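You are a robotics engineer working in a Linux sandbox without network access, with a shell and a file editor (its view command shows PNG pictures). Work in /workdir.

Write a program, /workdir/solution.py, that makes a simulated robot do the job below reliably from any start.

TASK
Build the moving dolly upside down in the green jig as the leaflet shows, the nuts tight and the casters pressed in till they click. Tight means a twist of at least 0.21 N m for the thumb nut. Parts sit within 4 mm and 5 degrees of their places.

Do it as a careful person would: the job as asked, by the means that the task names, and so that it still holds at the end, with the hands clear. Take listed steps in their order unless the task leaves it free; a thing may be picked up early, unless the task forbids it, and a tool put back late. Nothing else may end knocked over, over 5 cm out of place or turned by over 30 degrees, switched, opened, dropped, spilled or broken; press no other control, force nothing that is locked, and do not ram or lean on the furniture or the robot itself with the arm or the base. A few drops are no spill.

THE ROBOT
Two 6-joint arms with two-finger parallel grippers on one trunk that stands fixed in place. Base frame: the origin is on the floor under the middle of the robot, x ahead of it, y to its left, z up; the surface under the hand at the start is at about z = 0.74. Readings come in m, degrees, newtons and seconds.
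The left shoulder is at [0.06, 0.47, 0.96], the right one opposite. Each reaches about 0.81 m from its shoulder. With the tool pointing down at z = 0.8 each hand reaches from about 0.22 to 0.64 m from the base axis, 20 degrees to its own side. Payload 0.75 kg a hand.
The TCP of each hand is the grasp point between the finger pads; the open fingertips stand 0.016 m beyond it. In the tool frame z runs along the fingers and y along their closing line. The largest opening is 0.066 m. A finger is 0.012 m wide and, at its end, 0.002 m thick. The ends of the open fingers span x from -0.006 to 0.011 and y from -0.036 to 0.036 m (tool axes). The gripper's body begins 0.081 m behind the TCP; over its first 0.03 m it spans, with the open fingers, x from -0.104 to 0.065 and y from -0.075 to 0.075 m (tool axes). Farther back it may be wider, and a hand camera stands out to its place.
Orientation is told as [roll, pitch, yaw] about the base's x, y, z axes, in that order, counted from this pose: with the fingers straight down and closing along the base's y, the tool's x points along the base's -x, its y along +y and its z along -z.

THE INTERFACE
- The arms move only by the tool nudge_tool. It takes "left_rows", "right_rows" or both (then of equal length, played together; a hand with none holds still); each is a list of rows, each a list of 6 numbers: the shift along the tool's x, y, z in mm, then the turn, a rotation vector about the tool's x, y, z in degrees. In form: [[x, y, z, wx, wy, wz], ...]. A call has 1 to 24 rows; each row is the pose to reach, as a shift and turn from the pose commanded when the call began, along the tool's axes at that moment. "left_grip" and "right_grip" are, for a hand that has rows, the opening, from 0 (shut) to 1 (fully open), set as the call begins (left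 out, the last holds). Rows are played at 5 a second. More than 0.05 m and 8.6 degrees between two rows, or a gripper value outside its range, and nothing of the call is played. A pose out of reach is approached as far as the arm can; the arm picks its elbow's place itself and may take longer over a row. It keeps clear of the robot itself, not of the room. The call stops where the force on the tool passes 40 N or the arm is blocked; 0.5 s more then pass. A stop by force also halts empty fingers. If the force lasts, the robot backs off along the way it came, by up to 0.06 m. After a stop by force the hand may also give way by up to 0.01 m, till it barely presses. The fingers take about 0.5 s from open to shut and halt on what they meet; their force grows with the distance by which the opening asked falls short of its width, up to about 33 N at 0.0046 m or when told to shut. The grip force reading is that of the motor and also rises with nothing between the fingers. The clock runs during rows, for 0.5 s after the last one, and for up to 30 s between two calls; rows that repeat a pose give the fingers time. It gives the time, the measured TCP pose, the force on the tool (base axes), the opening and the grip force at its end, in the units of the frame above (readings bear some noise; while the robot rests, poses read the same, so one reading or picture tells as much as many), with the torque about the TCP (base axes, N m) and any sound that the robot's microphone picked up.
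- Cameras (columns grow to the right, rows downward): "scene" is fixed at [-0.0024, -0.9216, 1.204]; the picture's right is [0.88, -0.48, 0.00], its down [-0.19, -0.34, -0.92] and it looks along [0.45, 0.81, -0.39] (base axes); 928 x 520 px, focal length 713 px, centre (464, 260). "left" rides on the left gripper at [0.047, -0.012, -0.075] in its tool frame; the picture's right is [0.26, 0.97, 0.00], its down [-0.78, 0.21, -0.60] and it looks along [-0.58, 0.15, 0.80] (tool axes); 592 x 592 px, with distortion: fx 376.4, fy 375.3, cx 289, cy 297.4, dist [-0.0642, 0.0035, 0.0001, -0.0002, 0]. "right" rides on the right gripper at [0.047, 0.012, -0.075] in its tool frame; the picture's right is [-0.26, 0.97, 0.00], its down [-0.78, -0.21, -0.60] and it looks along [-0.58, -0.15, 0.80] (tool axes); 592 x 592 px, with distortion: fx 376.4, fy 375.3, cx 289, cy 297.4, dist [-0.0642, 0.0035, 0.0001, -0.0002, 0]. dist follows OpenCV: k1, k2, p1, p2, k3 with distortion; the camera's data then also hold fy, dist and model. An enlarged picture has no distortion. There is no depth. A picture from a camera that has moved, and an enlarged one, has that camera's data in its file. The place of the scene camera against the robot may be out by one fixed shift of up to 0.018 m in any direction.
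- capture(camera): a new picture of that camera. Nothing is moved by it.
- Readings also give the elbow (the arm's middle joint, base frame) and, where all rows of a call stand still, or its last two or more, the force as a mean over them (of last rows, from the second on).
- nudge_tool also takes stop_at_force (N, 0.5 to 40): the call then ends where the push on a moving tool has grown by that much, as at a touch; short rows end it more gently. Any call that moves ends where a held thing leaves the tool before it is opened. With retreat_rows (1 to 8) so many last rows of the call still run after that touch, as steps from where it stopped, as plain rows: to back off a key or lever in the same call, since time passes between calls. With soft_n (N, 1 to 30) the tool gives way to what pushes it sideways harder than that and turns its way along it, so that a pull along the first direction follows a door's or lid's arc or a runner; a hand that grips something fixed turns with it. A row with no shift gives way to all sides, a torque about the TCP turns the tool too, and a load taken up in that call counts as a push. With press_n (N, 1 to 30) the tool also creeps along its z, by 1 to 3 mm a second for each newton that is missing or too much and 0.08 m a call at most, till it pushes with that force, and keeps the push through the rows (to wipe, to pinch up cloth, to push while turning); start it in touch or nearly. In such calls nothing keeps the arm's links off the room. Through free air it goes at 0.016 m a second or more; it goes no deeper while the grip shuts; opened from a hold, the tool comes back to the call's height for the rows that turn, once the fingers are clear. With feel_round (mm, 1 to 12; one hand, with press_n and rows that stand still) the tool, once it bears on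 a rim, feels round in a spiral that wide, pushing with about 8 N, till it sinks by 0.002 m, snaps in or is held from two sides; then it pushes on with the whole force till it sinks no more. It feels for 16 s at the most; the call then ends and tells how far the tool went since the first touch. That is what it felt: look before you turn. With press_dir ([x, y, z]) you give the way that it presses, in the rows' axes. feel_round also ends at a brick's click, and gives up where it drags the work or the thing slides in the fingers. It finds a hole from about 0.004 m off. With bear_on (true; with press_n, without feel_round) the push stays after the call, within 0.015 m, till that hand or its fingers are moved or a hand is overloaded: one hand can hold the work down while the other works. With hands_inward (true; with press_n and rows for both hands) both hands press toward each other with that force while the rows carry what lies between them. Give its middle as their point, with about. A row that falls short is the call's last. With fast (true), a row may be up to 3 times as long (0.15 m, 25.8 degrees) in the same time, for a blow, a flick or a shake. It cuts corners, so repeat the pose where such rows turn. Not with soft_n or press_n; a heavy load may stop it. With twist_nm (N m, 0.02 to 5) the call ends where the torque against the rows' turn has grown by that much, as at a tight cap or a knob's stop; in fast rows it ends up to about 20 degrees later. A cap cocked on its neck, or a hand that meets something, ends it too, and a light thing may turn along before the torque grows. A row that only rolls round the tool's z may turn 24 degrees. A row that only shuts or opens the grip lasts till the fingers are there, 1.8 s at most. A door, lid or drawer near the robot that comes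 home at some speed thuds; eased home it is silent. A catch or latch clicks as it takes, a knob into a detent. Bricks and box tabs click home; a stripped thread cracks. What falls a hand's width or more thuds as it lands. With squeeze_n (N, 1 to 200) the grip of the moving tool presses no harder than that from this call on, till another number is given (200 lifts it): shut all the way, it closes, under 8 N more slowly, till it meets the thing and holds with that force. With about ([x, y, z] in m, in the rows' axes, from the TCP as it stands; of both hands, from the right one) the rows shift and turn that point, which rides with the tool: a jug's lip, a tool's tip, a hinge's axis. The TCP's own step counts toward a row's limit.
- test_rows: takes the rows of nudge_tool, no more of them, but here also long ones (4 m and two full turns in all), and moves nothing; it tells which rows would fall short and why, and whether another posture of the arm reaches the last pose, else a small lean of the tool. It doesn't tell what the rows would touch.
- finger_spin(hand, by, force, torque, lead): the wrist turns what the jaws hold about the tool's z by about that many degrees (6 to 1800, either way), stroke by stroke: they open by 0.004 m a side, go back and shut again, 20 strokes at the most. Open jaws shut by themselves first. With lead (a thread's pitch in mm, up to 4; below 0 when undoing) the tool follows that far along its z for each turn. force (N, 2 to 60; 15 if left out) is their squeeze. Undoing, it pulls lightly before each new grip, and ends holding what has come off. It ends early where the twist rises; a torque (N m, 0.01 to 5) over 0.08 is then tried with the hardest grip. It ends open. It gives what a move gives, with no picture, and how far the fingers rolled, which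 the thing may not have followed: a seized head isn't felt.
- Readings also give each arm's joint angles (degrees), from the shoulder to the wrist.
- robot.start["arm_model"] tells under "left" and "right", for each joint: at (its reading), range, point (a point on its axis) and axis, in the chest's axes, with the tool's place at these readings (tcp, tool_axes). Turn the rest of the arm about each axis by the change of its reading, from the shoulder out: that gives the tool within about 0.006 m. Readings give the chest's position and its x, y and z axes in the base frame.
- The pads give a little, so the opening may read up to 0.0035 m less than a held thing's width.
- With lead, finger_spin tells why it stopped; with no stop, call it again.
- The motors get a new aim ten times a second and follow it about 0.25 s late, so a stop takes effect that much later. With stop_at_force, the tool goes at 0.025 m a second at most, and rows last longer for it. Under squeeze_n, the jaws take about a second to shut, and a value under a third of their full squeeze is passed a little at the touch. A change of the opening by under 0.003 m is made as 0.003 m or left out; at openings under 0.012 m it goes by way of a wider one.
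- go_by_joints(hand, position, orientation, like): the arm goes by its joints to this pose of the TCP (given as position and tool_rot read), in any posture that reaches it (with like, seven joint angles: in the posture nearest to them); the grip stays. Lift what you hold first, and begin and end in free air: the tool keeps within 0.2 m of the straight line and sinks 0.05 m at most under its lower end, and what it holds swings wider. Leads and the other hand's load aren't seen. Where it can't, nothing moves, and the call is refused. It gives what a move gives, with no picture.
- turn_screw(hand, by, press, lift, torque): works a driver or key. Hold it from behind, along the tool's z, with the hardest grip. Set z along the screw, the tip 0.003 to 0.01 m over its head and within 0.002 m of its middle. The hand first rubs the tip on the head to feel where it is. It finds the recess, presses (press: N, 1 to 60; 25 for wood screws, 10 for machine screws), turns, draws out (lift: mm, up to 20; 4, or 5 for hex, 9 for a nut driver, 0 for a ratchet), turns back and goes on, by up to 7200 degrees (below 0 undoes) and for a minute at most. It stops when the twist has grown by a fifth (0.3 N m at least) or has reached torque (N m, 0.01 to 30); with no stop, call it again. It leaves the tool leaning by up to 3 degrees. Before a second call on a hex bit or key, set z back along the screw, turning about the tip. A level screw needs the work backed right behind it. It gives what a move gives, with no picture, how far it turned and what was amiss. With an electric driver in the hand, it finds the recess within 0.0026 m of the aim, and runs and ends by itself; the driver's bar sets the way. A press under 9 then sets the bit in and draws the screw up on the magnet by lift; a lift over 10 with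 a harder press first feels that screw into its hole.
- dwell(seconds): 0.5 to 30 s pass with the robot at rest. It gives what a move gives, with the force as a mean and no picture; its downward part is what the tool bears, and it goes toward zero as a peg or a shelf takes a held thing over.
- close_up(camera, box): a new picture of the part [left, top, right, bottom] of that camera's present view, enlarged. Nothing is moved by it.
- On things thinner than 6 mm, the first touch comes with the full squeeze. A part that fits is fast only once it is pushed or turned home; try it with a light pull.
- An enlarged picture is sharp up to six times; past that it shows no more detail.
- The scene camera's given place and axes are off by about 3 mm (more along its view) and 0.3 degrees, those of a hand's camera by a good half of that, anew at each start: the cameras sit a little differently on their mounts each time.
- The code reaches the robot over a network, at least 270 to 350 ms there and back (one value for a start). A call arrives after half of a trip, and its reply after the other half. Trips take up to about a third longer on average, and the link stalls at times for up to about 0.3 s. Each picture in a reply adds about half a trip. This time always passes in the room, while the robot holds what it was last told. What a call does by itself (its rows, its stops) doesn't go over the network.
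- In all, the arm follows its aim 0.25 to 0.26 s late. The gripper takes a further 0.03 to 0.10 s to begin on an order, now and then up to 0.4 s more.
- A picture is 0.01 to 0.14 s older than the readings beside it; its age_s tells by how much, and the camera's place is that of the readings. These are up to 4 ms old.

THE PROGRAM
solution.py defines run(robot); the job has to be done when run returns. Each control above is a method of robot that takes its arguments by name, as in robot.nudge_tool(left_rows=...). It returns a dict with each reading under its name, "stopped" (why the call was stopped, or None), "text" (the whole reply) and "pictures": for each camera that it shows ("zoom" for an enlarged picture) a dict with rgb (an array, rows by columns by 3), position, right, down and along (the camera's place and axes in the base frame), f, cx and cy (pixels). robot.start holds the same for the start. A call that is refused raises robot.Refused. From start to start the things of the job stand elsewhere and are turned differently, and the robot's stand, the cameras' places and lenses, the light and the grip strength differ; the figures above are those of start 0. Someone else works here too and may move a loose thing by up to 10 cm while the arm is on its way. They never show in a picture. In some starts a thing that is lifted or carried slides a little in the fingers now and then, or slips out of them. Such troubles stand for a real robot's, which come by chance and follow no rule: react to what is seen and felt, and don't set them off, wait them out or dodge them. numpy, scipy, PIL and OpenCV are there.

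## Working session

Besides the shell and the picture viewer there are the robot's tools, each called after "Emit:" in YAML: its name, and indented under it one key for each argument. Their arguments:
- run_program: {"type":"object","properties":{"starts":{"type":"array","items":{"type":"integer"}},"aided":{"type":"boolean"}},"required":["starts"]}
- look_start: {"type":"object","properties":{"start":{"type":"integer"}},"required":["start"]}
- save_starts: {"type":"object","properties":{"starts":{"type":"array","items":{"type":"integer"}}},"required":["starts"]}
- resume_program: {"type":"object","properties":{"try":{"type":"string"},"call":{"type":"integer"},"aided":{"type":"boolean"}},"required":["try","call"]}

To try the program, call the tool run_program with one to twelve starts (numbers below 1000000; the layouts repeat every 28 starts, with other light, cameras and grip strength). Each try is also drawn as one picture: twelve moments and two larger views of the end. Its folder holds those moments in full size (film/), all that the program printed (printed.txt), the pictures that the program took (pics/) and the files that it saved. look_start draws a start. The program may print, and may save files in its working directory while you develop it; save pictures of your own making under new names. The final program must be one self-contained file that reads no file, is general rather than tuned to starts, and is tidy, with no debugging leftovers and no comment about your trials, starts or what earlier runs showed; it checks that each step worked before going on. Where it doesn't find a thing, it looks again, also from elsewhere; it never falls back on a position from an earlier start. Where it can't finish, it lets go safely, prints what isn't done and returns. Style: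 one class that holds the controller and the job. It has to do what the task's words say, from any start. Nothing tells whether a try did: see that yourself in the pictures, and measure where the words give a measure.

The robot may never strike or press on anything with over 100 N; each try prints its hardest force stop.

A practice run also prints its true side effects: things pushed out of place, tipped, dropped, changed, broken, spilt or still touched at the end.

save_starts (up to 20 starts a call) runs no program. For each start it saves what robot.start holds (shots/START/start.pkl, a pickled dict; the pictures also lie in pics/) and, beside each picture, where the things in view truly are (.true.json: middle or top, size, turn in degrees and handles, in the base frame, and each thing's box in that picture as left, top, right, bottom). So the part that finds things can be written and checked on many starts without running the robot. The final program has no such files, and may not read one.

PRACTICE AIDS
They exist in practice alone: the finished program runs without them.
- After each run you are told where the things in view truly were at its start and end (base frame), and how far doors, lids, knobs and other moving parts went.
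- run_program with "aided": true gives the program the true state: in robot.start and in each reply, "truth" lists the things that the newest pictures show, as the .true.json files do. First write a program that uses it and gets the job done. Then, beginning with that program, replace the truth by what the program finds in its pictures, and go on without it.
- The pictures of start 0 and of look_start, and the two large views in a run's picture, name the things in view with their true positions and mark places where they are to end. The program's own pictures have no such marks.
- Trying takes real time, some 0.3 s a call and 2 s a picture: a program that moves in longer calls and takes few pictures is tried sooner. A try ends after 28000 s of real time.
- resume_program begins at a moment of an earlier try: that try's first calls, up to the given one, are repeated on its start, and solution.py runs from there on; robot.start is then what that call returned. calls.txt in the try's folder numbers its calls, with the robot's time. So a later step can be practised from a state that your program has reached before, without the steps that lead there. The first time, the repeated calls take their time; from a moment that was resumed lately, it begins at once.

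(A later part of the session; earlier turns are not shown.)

```bash
cd /workdir; sed -n 400,740p dev/src/e_class.py
```

```text
        """Groups of poses in which a kind may stand in a hole or hang on a peg or stud."""
        if kind == "caster":
            return [pose(place + Z) @ SYMMETRY["washer"] for place in self.mouths()]
        places = [spot(rail.frame, [x, 0, z]) for rail in self.all("rail") for x in (-PITCH_X, PITCH_X)
                  for z in {"washer": (BAR + BOARD + 1, STUD - 3), "nut": (STUD - 4, STUD + 3)}.get(kind, ())]
        places += [spot(holder.frame, [x, 0, 17]) for holder in self.all("holder") for x in PEGS if kind == "washer"]
        return [pose(place, slants((25,))) if kind == "washer" else pose(place) @ TWISTS for place in places]

    def recheck(self, lost, views):
        """Sees whether the loose things round a lost one are still in their places."""
        for other in self.loose_things():
            if other is not lost and self.gap_between(lost, other) < 50 and best_views(views, other.form, other.frame, 1):
                found = self.near(other, views)
                other.frame, other.score = found.frame if found.score > SURE else other.frame, found.score

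    def locate(self, kind, lost=None):
        """Looks for a thing of a kind: where it was lost, then farther and farther from there."""
        rings = ((280, 40, 130), (320, 130, 260)) if FORMS[kind].size > 100 else ((180, 15, 110), (240, 90, 220))
        views, best = [], SimpleNamespace(score=0.0)
        for distance, spread, radius in (rings if lost else ()) + ((280, None, None), (230, None, None)):
            if spread:
                views += self.views_around(lost.frame[:3, 3], distance, spread)
                area = self.area & (norm(PLAN - lost.frame[:2, 3], axis=2) < radius)
                best = max(best, self.near(lost, views), key=lambda found: found.score)
            else:
                views, area = views + self.tour(self.right, distance) + self.tour(self.left, distance), self.area
            if len(views) == 3:
                self.recheck(lost, views)
            for guesses in self.perches(kind):
                if best.score < 0.5 and area[cell_of(guesses[0, :3, 3])] and plausible(FORMS[kind], guesses[0], self.known(lost)):
                    best = max(best, match(FORMS[kind], [guesses], views, loose(1.5, 2, 6, 10), self.known(lost)), key=lambda found: found.score)
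            for levels, askew in (((0,), False), ((5, JIG_TOP, 25, 35, 51), True)):
                if best.score < 0.5:
                    best = max([best] + sightings(kind, views, area, levels, self.known(lost), 1, askew), key=lambda found: found.score)
                    self.note("locate", kind, best.score, getattr(best, "frame", None))
            if best.score > SURE:
                return best
        raise Lost(f"a {kind} is not to be found")

    def relocate(self, thing):
        """Finds a thing again, keeping the hands above wherever it may have got to."""
        height, thing.score = np.clip(top_of(thing), 50, 120), 0.0
        doubt = self.add("unknown", pose(thing.frame[:3, 3] * [1, 1, 0]), shape([lathe([(100, 0), (100, height)])], 200))
        try:
            found = self.locate(thing.kind, thing)
            thing.frame, thing.score = found.frame, found.score
        except Lost:
            self.forget(thing)
            raise
        finally:
            self.forget(doubt)

    @staticmethod
    def gap_between(thing, other):
        return min(-depth_in(a, carry(b.frame, b.form.hull)).max() for a, b in ((thing, other), (other, thing)))

    def loose_things(self):
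        return [thing for thing in self.things if thing.kind in GRIPS and thing.home is None]

    def spare(self, kind, seat):
        """A loose thing of a kind, near a seat and well seen; it is looked for afresh if none is known."""
        known = [thing for thing in self.loose_things() if thing.kind == kind]
        if known:
            return min(known, key=lambda thing: (thing.setbacks, thing.score < SURE, norm(thing.frame[:3, 3] - seat[:3, 3])))
        return self.discover(kind)

    def discover(self, kind):
        found = self.locate(kind)
        return self.add(kind, found.frame, score=found.score)

    def refit(self, thing, views, spread, reaches=(9, 5, 3)):
        """Fits a thing to some views near where it is thought to be."""
        near = [other for other in self.visible(thing) if touching(other, thing.frame[:3, 3], thing.form.size + 80)]
        found = refine(thing.form, thing.frame, views, spread, near, reaches=reaches, slack=0.7 * (len(views) > 1))
        self.note("refit", thing.kind, found.quality, found.count, found.frame, step_to(found.frame, thing.frame))
        return found

    # ------------------------------------------------------------ handling

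    def choose(self, thing, goals, fitting, toll, lenient=False, without=()):
        """The next move of a thing towards its goals, each stop on the way costing a toll.

        Returns the arm, the tool's pose on the thing, the grip's width and where the move may end; or None.
        """
        grips, turns, room = GRIPS[thing.kind], SYMMETRY[thing.kind], self.room(thing, *without)
        count, own = len(grips.costs), np.tile(grips.costs, 2)

        def table(frames, options=np.arange(2 * count), lenient=False):
            turned, columns = (frames[:, None] @ turns).reshape(-1, 4, 4), []
            for k, arm in enumerate(self.arms):
                mine = options[options // count == k] % count
                columns.append(efforts(arm, room, turned, grips.poses[mine], grips.widths[mine], thing.kind == "caster", lenient))
                columns[-1][np.ix_(np.abs(turned[:, 2, 1]) < 0.9, grips.purposes[mine] == "shift")] = np.inf
            return np.hstack(columns).reshape(len(frames), len(turns), -1)

        first = table(thing.frame[None], lenient=lenient)[0] + own
        last = 2 * table(goals).min((0, 1)) + own + np.where(fitting & np.tile(grips.purposes != "fit", 2), np.inf, 0)
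        rest = last.copy()
        if np.isfinite(first.min()) and (first + last).min() > toll + 2:
            few = np.union1d(*(np.argsort(cost)[:None if thing.kind == "caster" else 60] for cost in (first.min(0), last)))
            stops = np.r_[self.holes(thing), self.parking(thing, 120000 // len(few) // len(turns))]
            between = table(stops, few).min(1) + 1.5 * (stops[:, 2, 3:] > 33) if len(stops) else np.full((1, len(few)), np.inf)
            for _ in range(3):
                via = between + toll + (between + own[few] + rest[few]).min(1, keepdims=True)
                rest[few] = np.minimum(last[few], via.min(0))
        self.note("plans", (first + last).min(), (first + rest).min(), lenient, len(without))
        if not np.isfinite((first + rest).min()):
            return None
        way, option = np.unravel_index((first + rest).argmin(), first.shape)
        if rest[option] < last[option]:
            goals = stops[via[:, np.searchsorted(few, option)] < rest[option] + 0.5]
        return self.arms[option // count], turns[way] @ grips.poses[option % count], grips.widths[option % count], goals

    def parking(self, thing, count, rests=None):
        """Some poses in which a thing can be laid down for a while, well inside the table's edges."""
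        room, frames = self.room(thing), []
        inner = cv2.erode(np.uint8(self.table), np.ones((13 if thing.form.size > 100 else 25,) * 2, np.uint8)) > 0
        rests = rests_of(thing.kind) if rests is None else rests
        for _ in range(5000):
            frame = shifted(rests[self.dice.integers(len(rests))], self.dice.uniform([-160, -420, 0], [180, 400, 0]))
            if len(frames) < count and inner[cell_of(carry(frame, thing.form.corners))].all():
                level = resting_height(room, thing.form, frame)
                if level is not None and (level < 1 or level > 30):
                    frames.append(shifted(frame, level * Z))
        return np.array(frames).reshape(-1, 4, 4)

    def sockets(self):
        return [spot(board.frame, [x, 0, BOARD]) for board in self.all("board") if board.home is not None for x in (-SOCKET_Y, SOCKET_Y)]

    def mouths(self):
        """The holes that take a caster: those of the rack and, once the nuts are on, the sockets."""
        places = [spot(rack.frame, [x, 0, RACK_TOP]) for rack in self.all("rack") for x in RACK_HOLES]
        return places + self.sockets() * (sum(nut.home is not None for nut in self.all("nut")) == COUNTS["nut"])

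    def holes(self, thing):
        """Poses from which a thing, if it is a caster, can drop into a free hole."""
        frames = (pose(np.reshape(self.mouths(), (-1, 1, 3)) + DROP * Z) @ SYMMETRY["washer"]).reshape(-1, 4, 4)
        body = thing.form.hull[thing.form.hull[:, 2] >= 0]
        return frames[(thing.kind == "caster") & (clearance(self.room(thing), carry(frames, body)).min(1) > 6)]

    def jaw_gap(self, thing, tool, width):
        """The opening that leaves as much room outside the fingers as inside."""
        openings = np.minimum(width + np.array([5, 7, 10, 14, 30 if thing.kind == "caster" else 14]), 66)
        outside = hand_gap(self.room(thing), np.tile(tool, (len(openings), 1, 1)), openings)
        return openings[np.argmax(np.minimum((openings - width) / 2, outside + 1 + (outside > 3.5) * 15))]

    @staticmethod
    def way_out(thing, tool):
        """The direction in which open fingers leave a thing, and how far they have to go."""
        if thing.form.size > 100:
            return unit(Z - tool[2, 1] * tool[:3, 1]), 14
        up = -tool[:3, 2] if thing.kind == "caster" else unit(Z - tool[2, 1] * tool[:3, 1])
        return up, ((carry(thing.frame, thing.form.corners) - spot(tool, TIP)) @ up).max()

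    def pick(self, arm, thing, grip, width):
        """Takes a thing, lifts it and measures how it sits in the fingers."""
        self.use(arm)
        tool = thing.frame @ grip
        up, low = self.way_out(thing, tool)
        heights = low + np.arange(10, 110, 5)
        hovers = shifted(tool, heights[:, None] * up)
        cost = np.abs(heights - low - 25) / 10 + strain(joints_for(arm, hovers)) / 3 + 3 * np.maximum(8 - self.gaps(arm, hovers, 66), 0)
        high = heights[cost.argmin()]
        self.go(arm, joints_for(arm, shifted(tool, high * up)), 66)
        found = self.refit(thing, [self.look(arm)], loose(2, 1.5, 3, 3) if thing.kind == "caster" else loose(2, 0.5, 0.7, 2))
        if found.quality < 0.42:
            raise Trouble(f"the {thing.kind} is not where it was")
        thing.frame = found.frame
        tool = thing.frame @ grip
        opening = self.jaw_gap(thing, tool, width)
        way = self.ramp(arm, tool, spot(tool, TIP), opening, up)
        self.follow(arm, way(np.linspace(high, low + 6, 5)[1:]), grip=opening)
        self.follow(arm, way(np.linspace(low + 6, 7, 4 + int(low / 12))[1:]))
        self.follow(arm, way([4, 1.5, 0]))
        if thing.kind == "washer" and spot(grip, TIP)[2] > -1:
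            self.play(arm, way([-1.5, -3]))
        self.grip(arm, 0)
        self.note("closed", self.opening(arm), self.reading[arm.name + "_gripper_force"], step_to(tool, self.tool(arm)))
        arm.held, arm.inside, arm.width = thing, inverse(self.tool(arm)) @ thing.frame, width
        if not self.holding(arm):
            arm.held = None
            self.grip(arm, opening)
            self.glide(arm, shifted(tool, high * up))
            raise Trouble(f"the fingers missed the {thing.kind}")
        for other in self.loose_things():
            other.score *= other is thing or self.gap_between(thing, other) > 2
        self.glide(arm, shifted(tool, 30 * (Z if thing.kind == "caster" else up)), 5)
        self.check_hold(arm)

    def grip(self, arm, opening, **options):
        self.send(arm, [arm.sent] * 2, opening, **options)

    def holding(self, arm):
        return arm.width - 6 < self.opening(arm) < arm.width + 5

    def check_hold(self, arm):
        """Measures how the held thing sits in the fingers, where it may have swung or slid. Returns the view."""
        thing, view = arm.held, self.look(arm)
        tool = view.frame @ arm.fingers
        thing.frame = tool @ arm.inside
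        if self.opening(arm) < 2:
            arm.held = None
            raise Trouble(f"the {thing.kind} has slipped out")

        def fitted(slip):
            return refine(thing.form, tool @ slip @ arm.inside, [view], loose(2, 2, 3, 3), reaches=(14, 9, 5, 3), slack=0)

        fits = [fitted(np.eye(4))]
        fits += map(fitted, slips(thing.form) if fits[0].quality < 0.64 else ())
        found = max(fits, key=lambda found: found.quality - 0.06 * norm(found.frame[:3, 2] - thing.frame[:3, 2]) + 0.01 * (found is fits[0]))
        self.note("held", thing.kind, self.opening(arm), found.quality, found.count, found.frame, step_to(found.frame, thing.frame))
        thing.score = found.quality * self.holding(arm)
        if found.quality > 0.35:
            thing.frame, arm.inside = found.frame, inverse(tool) @ found.frame
        return view

    def awkwardness(self, arm, frames):
        """How hard it is for an arm to have the thing it holds at each of some poses."""
        return efforts(arm, self.room(), frames, inverse(arm.inside)[None], np.array([arm.width]), lenient=True)[:, 0]

    def bring(self, arm, goals, height):
        """Carries the held thing to some height above the easiest of its goals. Returns that goal."""
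        frames = (goals[:, None] @ SYMMETRY[arm.held.kind]).reshape(-1, 4, 4)
        cost = self.awkwardness(arm, frames) + 0.05 * np.abs(joints_for(arm, frames @ inverse(arm.inside)) - self.joints(arm)).max(1)
        self.note("bring", cost.min(), frames[cost.argmin()])
        if not np.isfinite(cost.min()):
            raise Trouble(f"the {arm.held.kind} cannot be brought to its place in this grip")
        goal = frames[cost.argmin()]
        self.go(arm, joints_for(arm, shifted(goal, height * Z) @ inverse(arm.inside)))
        return goal

    def let_go(self, arm):
        """Opens the fingers and lifts them clear."""
        thing, tool = arm.held, self.tool(arm)
        thing.frame, arm.held = tool @ arm.inside, None
        self.grip(arm, self.jaw_gap(thing, tool, max(arm.width, self.opening(arm))))
        up, low = self.way_out(thing, tool)
        self.glide(arm, shifted(tool, (low + 25) * up))

    def set_down(self, arm, goals):
        """Lays the held thing down, or stands it in a hole, and sees how it has come to rest."""
        thing = arm.held
        goal = self.bring(arm, goals, 32)
        view = self.check_hold(arm)
        if thing.kind == "caster" and any(norm(goal[:3, 3] - mouth - DROP * Z) < 1 for mouth in self.mouths()):
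            goal = self.lower_in(arm, self.offset(view, goal[:3, 3]) @ goal, STEM - DROP)
            self.glide(arm, goal @ inverse(arm.inside), 2)
            goal = shifted(goal, -DROP * Z)
        else:
            way = self.ramp(arm, goal @ inverse(arm.inside), goal[:3, 3], arm.width)
            self.follow(arm, way([26, 20, 14, 8]))
            if thing.score > 0.35:
                self.play(arm, way([5, 2, 0, -2]))
        self.let_go(arm)
        thing.frame = goal
        found = self.near(thing, [self.look(arm)])
        if found.score > SURE:
            thing.frame, thing.score = found.frame, found.score
        else:
            self.relocate(thing)

    def fetch(self, thing, goals, fitting=True):
        """Gets a thing into a hand that can take it to one of the goals, by way of stops if need be."""
        for toll in (5, 7, 9, 12, 20, 40, 40):
            if thing.score < SURE:
                self.relocate(thing)
            if fitting and self.make_room(thing, goals[0]):
                continue
            move = self.choose(thing, goals, fitting, toll) or self.choose(thing, goals, fitting, toll, lenient=True)
            if not move and self.free(thing, goals, fitting):
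                raise Trouble(f"the {thing.kind} was hemmed in")
            if not move:
                break
            arm, grip, width, ends = move
            self.note("fetch", thing.kind, arm.name, grip, width, ends[0])
            self.pick(arm, thing, grip, width)
            if ends is goals:
                return arm
            self.set_down(arm, ends)
        raise Stuck(f"no arm can take the {thing.kind} where it has to go")

    def stow(self, thing):
        """Puts a loose thing somewhere else, a caster in the rack."""
        for places in (self.holes(thing), self.parking(thing, 30)):
            places = places[(norm(places[:, :2, 3] - thing.frame[:2, 3], axis=1) > 70) & (places[:, 2, 3] < 33)]
            with suppress(Stuck):
                if len(places):
                    return self.set_down(self.fetch(thing, places, fitting=False), places)
        raise Stuck(f"the {thing.kind} cannot be cleared away")

    def clear_away(self, thing):
        """Stows a thing if that can be done. Returns whether it was."""
        self.note("clear", thing.kind, thing.frame)
        try:
            self.persist(self.stow, thing, patience=5)
        except (Lost, Stuck):
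            thing.setbacks += 1
            return False
        return True

    def make_room(self, thing, seat):
        """Clears away what lies on a thing, at its seat or, for a bar, in the jig. Returns whether there was anything."""
        cleared = False
        for other in self.loose_things():
            if other is not thing and any(touching(other, frame[:3, 3], thing.form.size + 160) for frame in (thing.frame, seat)):
                room = relief([other])
                on_it = clearance(room, carry(thing.frame, thing.form.points) + 3 * Z).min() < 0 and middle_of(other)[2] > middle_of(thing)[2]
                at_seat = clearance(room, carry(seat, thing.form.points)).min() < 6
                in_jig = thing.form.size > 100 > other.form.size and (np.abs(other.frame[:2, 3]) < JIG.corners[:, :2].max(0)).all()
                if on_it or at_seat or in_jig:
                    cleared |= self.clear_away(other)
        return cleared

    def free(self, thing, goals, fitting):
        """Clears away a neighbour that keeps the hands from a thing. Returns whether it did."""
        self.waiting.append(thing)
        try:
            others = [other for other in self.loose_things() if not among(other, self.waiting) and self.gap_between(thing, other) < 70]
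            others = sorted(others, key=lambda other: self.gap_between(thing, other))[:4 - len(self.waiting)]
            others.sort(key=lambda other: not self.choose(thing, goals, fitting, 5, True, (other,)))
            return any(map(self.clear_away, others))
        finally:
            self.waiting.pop()

    def offset(self, view, point, *without):
        """The small move by which a view shows the jig and what is built in it displaced, near a point."""
        built = [thing for thing in self.visible(*without) if thing.home is not None and touching(thing, point, 130)]
        near = [thing for thing in self.visible() if not among(thing, built) and touching(thing, point, 200)]
        found = fit(joined(built), np.eye(4), [view], pivoted(loose(0.8, 0.4, 0.15, 0.2), point), near, reaches=(7, 4, 3), slack=0)
        self.note("offset", found.quality, found.count, step_to(found.frame @ pose(point), pose(point)))
        return found.frame if found.quality > 0.35 and found.count > 40 else np.eye(4)

    def standing(self, arm, goal):
        """How far the held thing's feet are from where they would be at a goal, along the goal's axes."""
        self.check_hold(arm)
        self.note("over", step_to(arm.held.frame, goal))
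        if arm.held.score < 0.35:
            raise Trouble(f"the {arm.held.kind} is not seen in the fingers")
        feet = feet_of(arm.held.kind)
        return carry(inverse(goal) @ arm.held.frame, feet) - feet
```

```bash
cd /workdir; sed -n 740,1060p dev/src/e_class.py; cat dev/sol_full.py dev/harness.py dev/mk.py
```

```text
    def lower_in(self, arm, goal, depth):
        """Feels for guides whose mouth is some depth above a goal, until the held thing is in. Returns the goal as felt."""
        thing, first = arm.held, arm.inside
        search, drift = Search(thing.kind, self.dice), np.zeros(2)
        entry, limit = shifted(goal, depth * Z), rad(6 if thing.kind == "caster" and arm.width != 27 else 25)
        for attempt in range(16):
            if thing.score < 0.35 or norm(arm.inside[:3, 2] - first[:3, 2]) > limit or self.awkwardness(arm, entry[None])[0] > 99:
                break
            aim = search.aim()
            aside = np.r_[goal[:2, :2] @ (aim[:2] - drift), 0, 0, 0, aim[2]]
            way = self.ramp(arm, entry @ inverse(arm.inside), entry[:3, 3], arm.width)
            self.follow(arm, way([6, 14, 17, 14, 11] if attempt else [22, 18, 14, 11], aside))
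            self.follow(arm, way([9, 7, 5], aside), 0.6)
            for heights in ([3, 1, -1, -2.5, -4], [-5.5, -7]):
                self.play(arm, way(heights, aside))
                feet = self.standing(arm, goal)
                sunk, landed = depth - feet[:, 2].max(), feet.mean(0)[:2]
                self.note("tap", aim * [1, 1, 57.3], landed, sunk, feet[-1, 2] - feet[0, 2])
                if sunk > 2.5 and norm(landed - aim[:2]) < 4 and thing.frame[2, 2] > 0.97:
                    return goal @ pose(np.r_[landed, 0], about(Z, (feet[-1, 1] - feet[0, 1]) / 200))
                if sunk < 0.3 and heights[-1] > -5:
                    break
            search.failed(feet)
            drift = np.clip(drift + 0.4 * (landed - aim[:2]), -2, 2)
        raise Trouble(f"the {thing.kind} does not go in")

    def work_down(self, arm, goal, enough):
        """Brings the held thing down its guides to near enough its goal, rocking it where it catches."""
        self.glide(arm, shifted(goal, -1.5 * Z) @ inverse(arm.inside), 4)
        for radius in (2, 3.5, 5, 5, 7, 0):
            height = self.standing(arm, goal)[:, 2].max()
            if height < enough:
                return
            tool, angle = shifted(goal, (height - 1) * Z) @ inverse(arm.inside), np.arange(18) * 0.7 + radius
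            path = joints_for(arm, shifted(tool, radius * np.c_[np.cos(angle), np.sin(angle), 0 * angle]))
            self.play(arm, path + pushing(arm, path[0], -2 * Z, tool[:3, 3]))
            self.glide(arm, shifted(goal, max(height - 8, -1.5) * Z) @ inverse(arm.inside), 4)
            if step_to(self.tool(arm) @ arm.inside, goal)[2] < height - 5:
                self.glide(arm, shifted(goal, -1.5 * Z) @ inverse(arm.inside), 4)
        raise Trouble(f"the {arm.held.kind} does not go down")

    def withdraw(self, arm):
        """Gets a hand clear after trouble, with what it holds set down."""
        thing = arm.held
        if thing and not self.holding(arm):
            self.grip(arm, 0)
        if thing and self.opening(arm) < 2:
            thing.frame, thing.score, arm.held = self.tool(arm) @ arm.inside, 0.0, None
        if arm.held:
            self.glide(arm, shifted(self.tool(arm), np.clip(140 - spot(self.tool(arm), TIP)[2], 0, 45) * Z), 5)
            self.check_hold(arm)
            as_it_is = pose(np.zeros(3), SYMMETRY["washer"][:, :3, :3] @ thing.frame[:3, :3])
            as_it_is = shifted(as_it_is, -carry(as_it_is[0], thing.form.corners)[:, 2].min() * Z)
            holes = self.holes(thing)
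            holes = holes[(norm(holes[:, :2, 3] - thing.frame[:2, 3], axis=1) > 20) & (thing.score > 0.35)]
            anyhow = self.parking(thing, 100, as_it_is)
            for places in (self.parking(thing, 100), holes, anyhow, shifted(anyhow, 4 * Z), shifted(anyhow, 15 * Z)):
                if len(places) and self.awkwardness(arm, (places[:, None] @ SYMMETRY[thing.kind]).reshape(-1, 4, 4)).min() < 12:
                    break
            self.set_down(arm, places)
        elif spot(self.tool(arm), TIP)[2] < 130:
            self.grip(arm, min(self.opening(arm) + 10, 66))
            exits = shifted(self.tool(arm), 60 * unit(np.outer([0.2, 1, 3, 9], Z) - self.tool(arm)[:3, 2]))
            free = np.isfinite(strain(joints_for(arm, exits))) * np.minimum(self.gaps(arm, exits, 66), 8)
            self.glide(arm, exits[free.argmax()])

    def persist(self, step, thing, *arguments, patience=9):
        """Does a step with a thing; after trouble, finds that thing again and starts over."""
        again = False
        while True:
            try:
                if again:
                    for arm in self.arms:
                        self.withdraw(arm)
                    if thing.home is not None:
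                        thing.frame = thing.home
                        return None
                    self.relocate(thing)
                return step(thing, *arguments)
            except Trouble as trouble:
                self.note("TROUBLE", trouble)
                again, patience = True, patience - {Lost: 9, Stuck: 5}.get(type(trouble), 1)
                if patience <= 0:
                    raise

    def lay(self, thing, seat, depth, fall=0):
        """Lays a thing into guides whose mouth is some depth above its seat; it may slide down the last bit."""
        goal, depth = shifted(seat, fall * Z), depth - fall
        arm = self.fetch(thing, goal[None])
        goal = self.bring(arm, goal[None], depth + 24)
        seen = self.offset(self.check_hold(arm), goal[:3, 3]) @ goal
        self.work_down(arm, self.lower_in(arm, seen, depth), min(depth / 2.2, 5))
        self.let_go(arm)
        thing.frame = shifted(thing.frame, -fall * Z)
        self.confirm(arm, thing, shifted(goal, -fall * Z))

    def confirm(self, arm, thing, seat):
        """Checks that a thing sits in its seat, and counts it as built."""
        view = self.look(arm)
        found = self.refit(thing, [view], loose(2, 1, 1, 1))
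        thing.frame = found.frame
        thing.frame = inverse(self.offset(view, seat[:3, 3])) @ found.frame
        miss = step_to(thing.frame, seat)
        self.note("laid", thing.kind, miss)
        disc = thing.kind in ("washer", "nut")
        if found.quality < 0.42 or norm(miss[:3]) > 3.5 or norm(miss[3:6 - disc]) > rad(2 if thing.form.size > 100 else 5):
            raise Trouble(f"the {thing.kind} does not lie in its place")
        thing.home, thing.frame, thing.score = seat, moved(seat, miss * [1, 1, 0, 0, 0, 1]), 1.0

    # ------------------------------------------------------------ nuts

    def sweep(self, arm, nut, inside):
        """The headings through which a hand can turn a nut clockwise without letting go."""
        headings = -rad(np.arange(0, 720, 4))
        tools = pose(np.r_[nut.frame[:2, 3], SEATED], about(Z, headings[:90])) @ inverse(inside)
        good = strain(joints_for(arm, tools)) < 8
        good[good] = hand_gap(self.room(nut), tools[good], 42) > 1
        runs = np.split(np.arange(180), np.flatnonzero(~np.tile(good, 2)))
        return headings[max(runs, key=len)[1:]][:80]

    def stroke(self, arm, centre, headings, grip, **options):
        """Sets the fingers, then turns the hand about a stud, following the thread."""
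        upright = arm.inside[2, 2] < -0.99
        count = int(abs(headings[-1] - headings[0]) / rad(21 if upright else 7.5)) + 2
        headings = np.linspace(headings[0], headings[-1], count)[1:]
        sink = PITCH * np.minimum(headings - headings[0], 0) / (2 * np.pi)
        path = joints_for(arm, pose(centre + sink[:, None] * Z, about(Z, headings)) @ inverse(arm.inside))
        options.setdefault("lead", 0.5 if upright else 0.8)
        reply = self.play(arm, path, grip, pause=2 * (grip is not None), fast=upright and count > 2, **options)
        if grip:
            arm.trim = arm.trim + 0.5 * (path[-1] - self.joints(arm))
        return reply

    def nut_on(self, arm, nut, stud):
        """Where the arm's camera shows the middle of a nut on its stud, and how high it sits."""
        view = self.look(arm)
        nut.frame = pose(nut.frame[:3, 3], about(Z, np.arctan2(nut.frame[1, 0], nut.frame[0, 0])))
        found = self.refit(nut, [view], loose(1.5, 1.5, 0.7, 8))
        nut.frame, offset = found.frame, self.offset(view, stud)
        place = spot(inverse(offset), found.frame[:3, 3])
        self.note("NUT", place, "in tool", inverse(self.tool(arm)) @ found.frame)
        if found.quality < 0.35 or norm(place[:2] - stud[:2]) > 4:
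            raise Trouble("the nut is not on its stud")
        height = np.clip(place[2], SEATED, stud[2] + NUT - NOSE)
        return spot(offset, np.r_[stud[:2], height]), height

    def tighten(self, arm, centre, headings):
        """Turns a seated nut in small steps until the twist is high or the fingers ride over its corners."""
        self.grip(arm, 0)
        least, lean = self.opening(arm), -arm.inside[2, 2]
        for heading in np.arange(headings[0], headings[-1] + rad(5), -rad(5))[:20]:
            reply = self.stroke(arm, centre, [heading, heading - rad(5)], None)
            twist = -self.tool(arm)[:3, 2] @ reply[arm.name + "_ft_torque"]
            least = min(least, self.opening(arm))
            self.note("step", twist, self.opening(arm))
            if twist > 0.15 + 0.35 * lean or (self.opening(arm) > least + 1.1 and twist > 0.15 + 0.15 * lean):
                return True
        return False

    def screw_on(self, nut, seat):
        """Sets a nut on the plain nose of a stud, runs it down and tightens it."""
        stud = np.r_[seat[:2, 3], JIG_TOP + STUD]
        if norm(nut.frame[:2, 3] - stud[:2]) > 4 or nut.frame[2, 2] < 0.9 and nut.frame[2, 2] > -0.9:
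            arm = self.fetch(nut, pose([stud + (NUT - NOSE) * Z]))
            goal = self.bring(arm, pose([stud + (NUT - NOSE) * Z]), NOSE + 24)
            seen = self.offset(self.check_hold(arm), stud) @ goal
            self.lower_in(arm, seen, NOSE)
            self.let_go(arm)
            nut.frame = goal
        holds = [(arm, inverse(pose(np.zeros(3), leaning(lean)) @ pose([-1.5 * bool(lean), 0, -12.5])), abs(lean) / 5)
                 for arm in self.arms for lean in range(-45, 46, 5)]
        arm, inside, _ = max(holds, key=lambda hold: len(self.sweep(hold[0], nut, hold[1])) - hold[2] + 3 * (hold[0] is self.right))
        headings, arm.inside = self.sweep(arm, nut, inside), inside
        self.note("sweep", arm.name, inside, np.degrees(headings[[0, -1]]))
        if len(headings) < 12:
            raise Stuck("no arm can turn the nut")
        self.use(arm)
        self.go(arm, joints_for(arm, pose(nut.frame[:3, 3] + 28 * Z, about(Z, headings[0])) @ inverse(inside)), 42)
        centre, height = self.nut_on(arm, nut, stud)
        way = self.ramp(arm, pose(centre, about(Z, headings[0])) @ inverse(inside), centre, 42)
        self.follow(arm, way([22, 16, 10]))
        self.follow(arm, way([6, 3, 0]))
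        seated = tight = False
        for _ in range(int(rad(4500) / (headings[0] - headings[-1])) + 3):
            if seated:
                seated, tight = False, self.tighten(arm, centre, headings)
            elif height > stud[2] + NUT - NOSE - 1:
                seated = self.stroke(arm, centre - 2 * Z, headings, 0, lead=0.8, twist_nm=0.3)["stopped"]
            else:
                seated = self.stroke(arm, centre, headings, 0, twist_nm=0.3 if height > SEATED + 2 else 0.18)["stopped"]
            if tight:
                break
            now = self.tool(arm) @ inside
            reached = headings[np.cos(headings - np.arctan2(now[1, 0], now[0, 0])).argmax()]
            nut.frame = shifted(nut.frame, (max(height - PITCH * (headings[0] - reached) / (2 * np.pi), SEATED) - height) * Z)
            self.stroke(arm, centre, [reached, headings[0]], 42)
            centre, height = self.nut_on(arm, nut, stud)
        self.grip(arm, 42)
        self.glide(arm, shifted(self.tool(arm), 30 * Z))
        if not tight or self.nut_on(arm, nut, stud)[1] > SEATED + 3.5:
            raise Trouble("the nut does not run down tight")
        nut.home, nut.frame, nut.score = seat, pose(seat[:3, 3], nut.frame[:3, :3]), 1.0

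    # ------------------------------------------------------------ casters

    def press_in(self, caster, seat):
        """Stands a caster in its socket and pushes it straight down, harder and harder, until it clicks."""
        arm = self.fetch(caster, seat[None])
        self.bring(arm, seat[None], STEM + 24)
        seen = self.offset(self.check_hold(arm), seat[:3, 3]) @ seat
        seen = self.lower_in(arm, seen, STEM)
        self.glide(arm, seen @ inverse(arm.inside), 3)
        self.check_hold(arm)
        posture = joints_for(arm, seen @ inverse(arm.inside))
        for force in range(4, 37, 3):
            reply = self.play(arm, [posture + pushing(arm, posture, -force * Z, seen[:3, 3])])
            self.note("press", force, reply[arm.name + "_ft_force"], step_to(self.tool(arm) @ arm.inside, seen))
            if "snap" in reply["text"] or "click" in reply["text"]:
                caster.home = seat
            if caster.home is not None or norm(reply[arm.name + "_ft_force"]) > 34:
                break
        self.play(arm, [posture + pushing(arm, posture, -share * force * Z, seen[:3, 3]) for share in (0.7, 0.4, 0.2, 0)])
        self.let_go(arm)
        caster.frame = seen
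        if caster.home is None:
            raise Trouble("the caster does not click in")
        self.confirm(arm, caster, seat)

    # ------------------------------------------------------------ the job

    def mount(self, kind, seat, step, *arguments):
        """Builds in one part; if the nearest is out of reach or sight, it turns to another."""
        for tries_left in range(3, -1, -1):
            thing = self.spare(kind, seat)
            try:
                self.persist(step, thing, seat, *arguments)
                return self.note("DONE", kind)
            except (Lost, Stuck):
                thing.setbacks += 1
                if not tries_left:
                    raise

    def measure(self, *kinds):
        """Looks at the jig from its four corners and notes where the parts of some kinds lie in it."""
        views, parts = [], [thing for thing in self.visible() if thing.kind in GRIPS and thing.home is not None]
        for x, y in ((1, 1), (-1, 1), (-1, -1), (1, -1)):
            arm, corner = self.left if y > 0 else self.right, np.array([PITCH_X * x, RAIL_Y * y, 30])
            self.use(arm)
            views.append(self.view_of(arm, corner, 230, [0.15 - 0.15 * x, -0.3 * y, -1]))
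            views[-1].frame = inverse(self.offset(views[-1], corner, *parts)) @ views[-1].frame
        for thing in parts:
            if thing.kind in kinds:
                spread = loose(1.5, 0.2, 0.1, 0.7) if thing.form.size > 100 else loose(2, 1.5, 2, 4)
                found = self.refit(thing, best_views(views, thing.form, thing.frame, 3) or views, spread)
                self.note("measured", thing.kind, found.quality, step_to(found.frame, thing.home))
                if found.quality > SURE and thing.form.size > 100:
< truncated lines 258-265 >
...     studs = np.array([spot(rail.frame, [x, 0, 0]) for rail in self.all("rail") for x in (-PITCH_X, PITCH_X)])
        places = [(place + studs[norm(studs - place, axis=1).argmin()]) / 2 for place in places]
        return [pose([x, y, height]) for x, y, _ in sorted(places, key=lambda place: -place[0] - 2 * place[1])]

    def lay_bars(self):
        for kind, y in (("rail", -RAIL_Y), ("slat", 0), ("rail", RAIL_Y)):
            self.mount(kind, pose([0, y, JIG_TOP]), self.lay, 7.7)
        self.measure("rail", "slat")

    def lay_boards(self):
        for side in (1, -1):
            ends = sorted((max(carry(rail.frame, np.outer([-1, 1], [PITCH_X, 0, BAR])), key=lambda end: side * end[0])
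                           for rail in self.all("rail")), key=lambda end: end[1])
            seat = pose(np.r_[np.mean(ends, 0)[:2], JIG_TOP + BAR], about(Z, np.arctan2(*(ends[1] - ends[0])[1::-1])))
            self.mount("board", seat, self.lay, STUD - BAR)
        self.measure("rail", "slat", "board")

    def lay_washers(self):
        for holder in self.all("holder"):
            pegs = carry(holder.frame, np.array([[x, 0, 17] for x in PEGS]))
            for thing in self.loose_things():
                if thing.kind != "washer" and depth_in(thing, pegs).max() > -13:
                    self.clear_away(thing)
        for seat in self.studs(SEATED - NUT - 1):
            self.mount("washer", seat, self.lay, JIG_TOP + STUD - seat[2, 3] + 1, 6)

    def screw_nuts(self):
        for seat in self.studs(SEATED):
            self.mount("nut", seat, self.screw_on)
        self.measure("board")

    def press_casters(self):
        for place in sorted(self.sockets(), key=lambda place: -place[0] - 2 * place[1]):
            self.mount("caster", pose(place, about(Z, -np.pi / 2)), self.press_in)
        self.measure("board", "nut", "caster")

    def build(self):
        """Does the leaflet's steps in their order and leaves the hands clear."""
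        steps = {"finding the parts": self.survey, "the rails and the slat": self.lay_bars, "the boards": self.lay_boards,
                 "the washers": self.lay_washers, "the nuts": self.screw_nuts, "the casters": self.press_casters}
        try:
            for name, step in list(steps.items()):
                step()
                del steps[name]
        except Trouble as trouble:
            print(f"Stopped because {trouble}. Not done: {'; '.join(steps)}.")
        for arm in self.arms:
            for step in (self.withdraw, self.withdraw, self.park):
                try:
                    step(arm)
                except Trouble as trouble:
                    print(f"While clearing the hands: {trouble}.")


def run(robot):
    Builder(robot).build()
import sys; sys.path.insert(0,'/workdir/dev')
from harness import *
def run(robot):
    b,resumed=Dev.open(robot)
    def marked(name):
        f=getattr(type(b),name)
        def g(s):
            if name=='survey' and resumed: return
            f(s); s.mark(name)
        setattr(type(b),name,g)
    for n in 'survey lay_bars lay_boards lay_washers screw_nuts press_casters'.split(): marked(n)
    try: b.build()
    except Timeout: print('dev timeout')
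    except Exception: traceback.print_exc(file=b.f) if hasattr(b,'f') else traceback.print_exc(); print('exception')
    finally: b.dump()
import os
os.environ.setdefault('OPENBLAS_NUM_THREADS','1')
import sys,pickle,time,traceback
import job
from job import *
np.set_printoptions(precision=2,suppress=True,linewidth=200)
def fmt(w):
    if isinstance(w,(float,np.floating)): return '%.2f'%w
    if isinstance(w,np.ndarray):
        if w.shape==(4,4): return '<%.1f %.1f %.1f | %.1f %.1f %.1f>'%(*w[:3,3],*Rotation.from_matrix(w[:3,:3]).as_euler('xyz',degrees=True))
        if w.shape==(6,): return '[%.1f %.1f %.1f | %.2f %.2f %.2f]'%(*w[:3],*np.degrees(w[3:]))
    return str(w)
class Timeout(Exception): pass
class Dev(Builder):
    limit=2900
    def __init__(s,robot):
        s.f=open('log.txt','w',buffering=1); s.n=0; s.t0=time.process_time(); s.calls=[]
        super().__init__(robot)
    def note(s,*w): print('%4d %6.1f c%.0f'%(s.n,s.reading['t'],time.process_time()-s.t0),*[fmt(x) for x in w],file=s.f)
    def call(s,control,**k):
        if s.reading['t']>s.limit: raise Timeout()
        r=super().call(control,**k); s.n+=1
        s.calls.append((s.n,control,k,{a:b for a,b in r.items() if a!='pictures'}))
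        for l in r.get('text','').split('\n'):
            if control!='capture' and not l.startswith(('t:','left_','right_','chest','left joints','right joints','stops so far')) and l.strip(): s.note('  >>',control,l[:300])
        return r
    def send(s,arm,commands,grip=None,**k):
        r=super().send(arm,commands,grip,**k); s.moves=getattr(s,'moves',[]); s.moves.append((s.n,arm.name,np.array(commands),s.joints(arm))); return r
    def look(s,arm):
        v=super().look(arm); v.n=s.n
        pickle.dump(dict(jpg=cv2.imencode('.png',v.rgb)[1],joints=v.joints,opening=v.opening,arm=v.arm,frame=v.frame,focal=v.focal,fingers=arm.fingers,table=v.table),open('v%04d.pkl'%s.n,'wb'))
        return v
    def mark(s,label):
        st={k:v for k,v in vars(s).items() if k not in('robot','f','calls','rooms','reading','t0')}
        os.makedirs('/workdir/ck',exist_ok=True)
        pickle.dump(st,open('/workdir/ck/%s.pkl'%s.key(s.reading),'wb')); s.note('MARK',label,'call',s.n); print('MARK',label,s.n) if s.loud else 0
    loud=False
    @staticmethod
    def key(r): return '%.1f_%.2f_%.2f'%(r['t'],r['left_position'][0],r['right_position'][1])
    @classmethod
    def open(c,robot):
        import glob
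        if robot.start['t']<1: return c(robot),False
        s=c.__new__(c); s.robot=robot; s.reading=robot.start; s.f=open('log.txt','w',buffering=1); s.t0=time.process_time(); s.calls=[]; s.rooms=[]; s.waiting=[]
        def d(f):
            t,a,b=map(float,os.path.basename(f)[:-4].split('_')); return abs(t-robot.start['t'])+300*abs(a-robot.start['left_position'][0])+300*abs(b-robot.start['right_position'][1])
        f=min(glob.glob('/workdir/ck/*.pkl'),key=d); vars(s).update(pickle.load(open(f,'rb'))); s.note('resumed',f,d(f))
        for t in s.things:
            if t.kind in FORMS: t.form=FORMS[t.kind]
            t.setbacks=getattr(t,'setbacks',0)
        return s,True
    def dump(s):
        pickle.dump(s.calls,open('calls.pkl','wb')); pickle.dump(s.arms,open('arms.pkl','wb')); pickle.dump(getattr(s,'moves',[]),open('moves.pkl','wb'))
def load_view(f,arm=None):
    d=pickle.load(open(f,'rb')); rgb=cv2.imdecode(d['jpg'],1)
    if not hasattr(load_view,'out'):
        load_view.out=develop(pickle.load(open('/workdir/shots/0/start.pkl','rb'))['pictures']['right']).outside
    v=SimpleNamespace(rgb=rgb,tone=np.uint8(cv2.GaussianBlur(15.7*np.sqrt(rgb.astype(np.float32)+8),(0,0),0.6)),focal=d['focal'],lens=np.array([[d['focal'],0,320],[0,d['focal'],320],[0,0,1]]),outside=load_view.out,backdrop=False,odds={},frame=d['frame'],joints=d['joints'],opening=d['opening'],arm=d['arm'],n=int(f[-8:-4]))
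    a=arm or SimpleNamespace(fingers=d['fingers'])
    bodies=[part(side,v.opening) for part in (finger_blade,finger_root) for side in (-1,1)]
    v.blind=v.outside|silhouette(seen_from(v,inverse(a.fingers)),[b.corners for b in bodies],4)
    if arm: v.frame=camera_frame(arm,v.joints)
    v.table=d.get('table',table_colour(v))
    if v.table is None: v.table=np.log([135,115,100])
    return v
def overlay(v,items,scale=1,crop=None,blind=True):
    im=v.rgb.copy()
    if blind: im[v.blind]=im[v.blind]//2+np.uint8([0,0,60])
    x0=y0=0
    if crop is not None:
        x0,y0,w=[int(c) for c in crop]; im=cv2.warpAffine(im,np.float32([[1,0,-x0],[0,1,-y0]]),(w,w))
    im=cv2.resize(im,None,fx=scale,fy=scale,interpolation=cv2.INTER_CUBIC if scale>=1 else cv2.INTER_AREA)
    for k,(form,frame) in enumerate(items):
        for p in outline(v,form,frame,step=max(1.5,4/scale)).pixels:
            cv2.circle(im,tuple(int(x) for x in((p-[x0,y0]+.5)*scale-.5)*16),10,(255,0,255) if k%2==0 else (0,255,255),-1,cv2.LINE_AA,4)
    if hasattr(v,'n'): cv2.putText(im,str(v.n),(3,14),0,.45,(255,255,0))
    return im
def sheet(ims,cols,out='/workdir/m.png'):
    h=max(i.shape[0] for i in ims); w=max(i.shape[1] for i in ims); S=np.zeros((h*((len(ims)+cols-1)//cols),w*min(cols,len(ims)),3),np.uint8)
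    for k,i in enumerate(ims): S[k//cols*h:k//cols*h+i.shape[0],k%cols*w:k%cols*w+i.shape[1]]=i if i.ndim==3 else i[...,None]
    cv2.imwrite(out,S[...,::-1])
def sharp(form,frame,v,others=(),sig=1.0):
    o=outline(v,form,frame,others,2.5); off,w=nearby_edges(v,o,4)
    return np.array([(w*np.exp(-off**2/2/sig**2)).max(1,initial=0).sum(),len(off)])
def tune(make,par,views,frames,keys,spread,steps=(1,.5,.25),others=None,priors=None):
    par=dict(par); others=others or [()]*len(views); priors=priors or list(frames)
    for st in steps:
        form=make(**par); frames=[fit(form,T,[v],spread,o,prior=P,reaches=(5,3),slack=0).frame for v,T,o,P in zip(views,frames,others,priors)]
        for k in keys:
            def sc(x):
                form=make(**{**par,k:x}); s=sum(sharp(form,T,v,o,max(1,st*1.5)) for v,T,o in zip(views,frames,others)); return s[0]/s[1]**.7
            xs=par[k]+st*np.array([0,-1,1,-2,2]); S=[sc(x) for x in xs]; par[k]=round(float(xs[np.argmax(S)]),2)
        print(par,round(max(S),3),flush=True)
    return par,frames
def tune2(make,par,groups,keys,spread,reaches=(8,6,4,3,3),slack=.5):
    """groups: list of [frame, prior, views, others]; make returns list of parts"""
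    par=dict(par); P=len(keys)
    def pts(par): return np.vstack([p.corners if p.planes is not None else p.edges[:,:3] for p in make(**par)])
    for reach in reaches:
        form=shape(make(**par),10); C=pts(par); dC=np.stack([(pts({**par,k:par[k]+.01})-C)/.01 for k in keys],-1)
        E=form.edges; ia=norm(E[:,None,:3]-C,axis=2).argmin(1); ib=norm(E[:,None,3:6]-C,axis=2).argmin(1)
        H=np.eye(P)*1.0; g=np.zeros(P); Q=[]
        for G in groups:
            f=fit(form,G[0],G[2],spread,G[3],prior=G[1],reaches=(reach,),slack=slack); G[0]=T=f.frame; Q.append(f.quality)
            n=P+6+2*len(G[2]); h=np.zeros((n,n)); b=np.zeros(n); h[P:P+6,P:P+6]=4*inverse(spread); b[P:P+6]=h[P:P+6,P:P+6]@step_to(G[1],T)
            for k,v in enumerate(G[2]):
                h[P+6+2*k:P+8+2*k,P+6+2*k:P+8+2*k]=np.eye(2)*4/(slack*v.focal/norm(v.frame[:3,3]-T[:3,3])+1e-3)**2
                o=outline(v,form,T,G[3],2.5)
                if len(o.points)<5: continue
                off,w=nearby_edges(v,o,reach+2); w=w*np.exp(-.5*(off/(reach/2.2))**2); W=w.sum(1); r=(w*off).sum(1)/(W+1e-9); W=W/(W+.15)
                run=E[:,3:6]-E[:,:3]; s=np.clip(((o.points[:,None]-E[:,:3])*run).sum(2)/(run*run).sum(1),0,1); e=norm(E[:,:3]+s[...,None]*run-o.points[:,None],axis=2).argmin(1); s=s[np.arange(len(e)),e][:,None,None]
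                wd=carry(T,o.points); rate=((project(v,wd+.01*np.eye(3)[:,None])-o.pixels)*o.across).sum(2).T*100
                J=np.zeros((len(e),n)); J[:,:P]=np.einsum('ni,nip->np',rate@T[:3,:3],(1-s)*dC[ia[e]]+s*dC[ib[e]]); J[:,P:P+6]=np.c_[rate,np.cross(wd-T[:3,3],rate)]; J[:,P+6+2*k:P+8+2*k]=o.across
                h+=J.T@(J*W[:,None]); b+=J.T@(W*r)
            S=h[:P,P:]@inverse(h[P:,P:]); H+=h[:P,:P]-S@h[P:,:P]; g+=b[:P]-S@b[P:]
        d=np.linalg.solve(H,g)*1.3
        for k,x in zip(keys,d): par[k]=round(float(par[k]+x),2)
    print({k:par[k] for k in keys},'q',np.round(Q,2),flush=True)
    return par
def run_views(run):
    arms={x.name:x for x in pickle.load(open(f'/workdir/runs/{run}/arms.pkl','rb'))}
    import glob
    return [load_view(f,arms[pickle.load(open(f,'rb'))['arm']]) for f in sorted(glob.glob(f'/workdir/runs/{run}/v*.pkl'))]
def truth(n,off=(445,-77,740)):
    import json,glob
    seen={}
    for f in glob.glob(f'/workdir/shots/{n%28}/pics/*.true.json'):
        for t in json.load(open(f))['things']: seen[tuple(t['centre'])]=SimpleNamespace(name=t['name'],p=np.array(t['centre'])*1000-off,yaw=t['yaw'],tilt=t['tilt'])
    return list(seen.values())
def near_views(V,p,dmax=330,r=0):
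    return [v for v in V if norm(v.frame[:3,3]-p)<dmax and (p-v.frame[:3,3])@v.frame[:3,2]>30 and (np.abs(project(v,p)-320)<290+r).all() and (r or not lookup(v.blind,project(v,p)))]
def crop(v,p,size,items,px=280,blind=False):
    w=size*v.focal/((p-v.frame[:3,3])@v.frame[:3,2]); c=project(v,p); w=max(int(w),8); return overlay(v,items,px/w,(c[0]-w/2,c[1]-w/2,w),blind)
class Dry(Builder):
    """planning-only dry run from a checkpoint"""
    loud=True
    @classmethod
    def at(c,t):
        import glob
        f=min(glob.glob('/workdir/ck/*.pkl'),key=lambda f:abs(float(os.path.basename(f).split('_')[0])-t))
        b=c.__new__(c); vars(b).update(pickle.load(open(f,'rb'))); b.rooms=[]; b.waiting=[]; b.clock=0; b.reading={'right_gripper_force':0,'left_gripper_force':0,'t':0}
        for a in b.arms: a.q=a.aim; a.open=66
        for t in b.things:
            if t.kind in FORMS: t.form=FORMS[t.kind]
            t.setbacks=getattr(t,'setbacks',0)
        b.withdraw=lambda arm:None
        if not b.all('pedestal'): b.add('pedestal', pose(b.right.shoulder + b.right.errors[:3]), shape([block(220, 2000, -300, -35)], 200))
        return b
    def note(s,*w):
        if s.loud and w[0] not in('follow','closed','over','held','press','bring','tap','measured'): print('  %.0f c%.0f'%(s.clock,time.process_time()),*map(fmt,w))
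    def mark(s,l): s.note('MARK',l)
    def dump(s): pass
    def joints(s,arm): return arm.q
    def opening(s,arm): return arm.width if arm.held else arm.open
    def anchor(s,arm): pass
    def send(s,arm,commands,grip=None,**k):
        arm.q=arm.aim; s.clock+=0.2*len(commands)+1
        if grip is not None: arm.open=grip
        return {'stopped':None,'text':'snap','right_ft_force':[0],'left_ft_force':[0]}
    def look(s,arm): s.clock+=.6; return SimpleNamespace(frame=camera_frame(arm,arm.q),focal=376,blind=np.zeros((640,640),bool))
    def refit(s,thing,views,spread,reaches=0): return SimpleNamespace(frame=thing.frame,quality=.8,count=100)
    def offset(s,*a): return np.eye(4)
    def relocate(s,thing): thing.score=.8
    def check_hold(s,arm): arm.held.frame=s.tool(arm)@arm.inside; arm.held.score=.7; return s.look(arm)
    def near(s,t,views): return SimpleNamespace(frame=t.frame,score=.8)
    def confirm(s,arm,thing,seat): thing.home=thing.frame=seat
    def locate(s,kind,last=None): return SimpleNamespace(frame=pose([94.5-60*3*(len(s.all(kind))%2),-414.4,16.5]) if kind=='washer' else pose([150,-150,FORMS[kind].corners[:,2].max()]),score=.8)
    def nut_on(s,arm,nut,stud): return np.r_[stud[:2],nut.frame[2,3]],nut.frame[2,3]
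    def tighten(s,*a): return True
    def stroke(s,arm,centre,*a,**k): r=super().stroke(arm,centre,*a,**k); r['stopped']=centre[2]<60.6; return r
import glob
open('/workdir/dev/job.py','w').write(''.join(open(f).read() for f in sorted(glob.glob('/workdir/dev/src/[a-z]_*.py'))))
```

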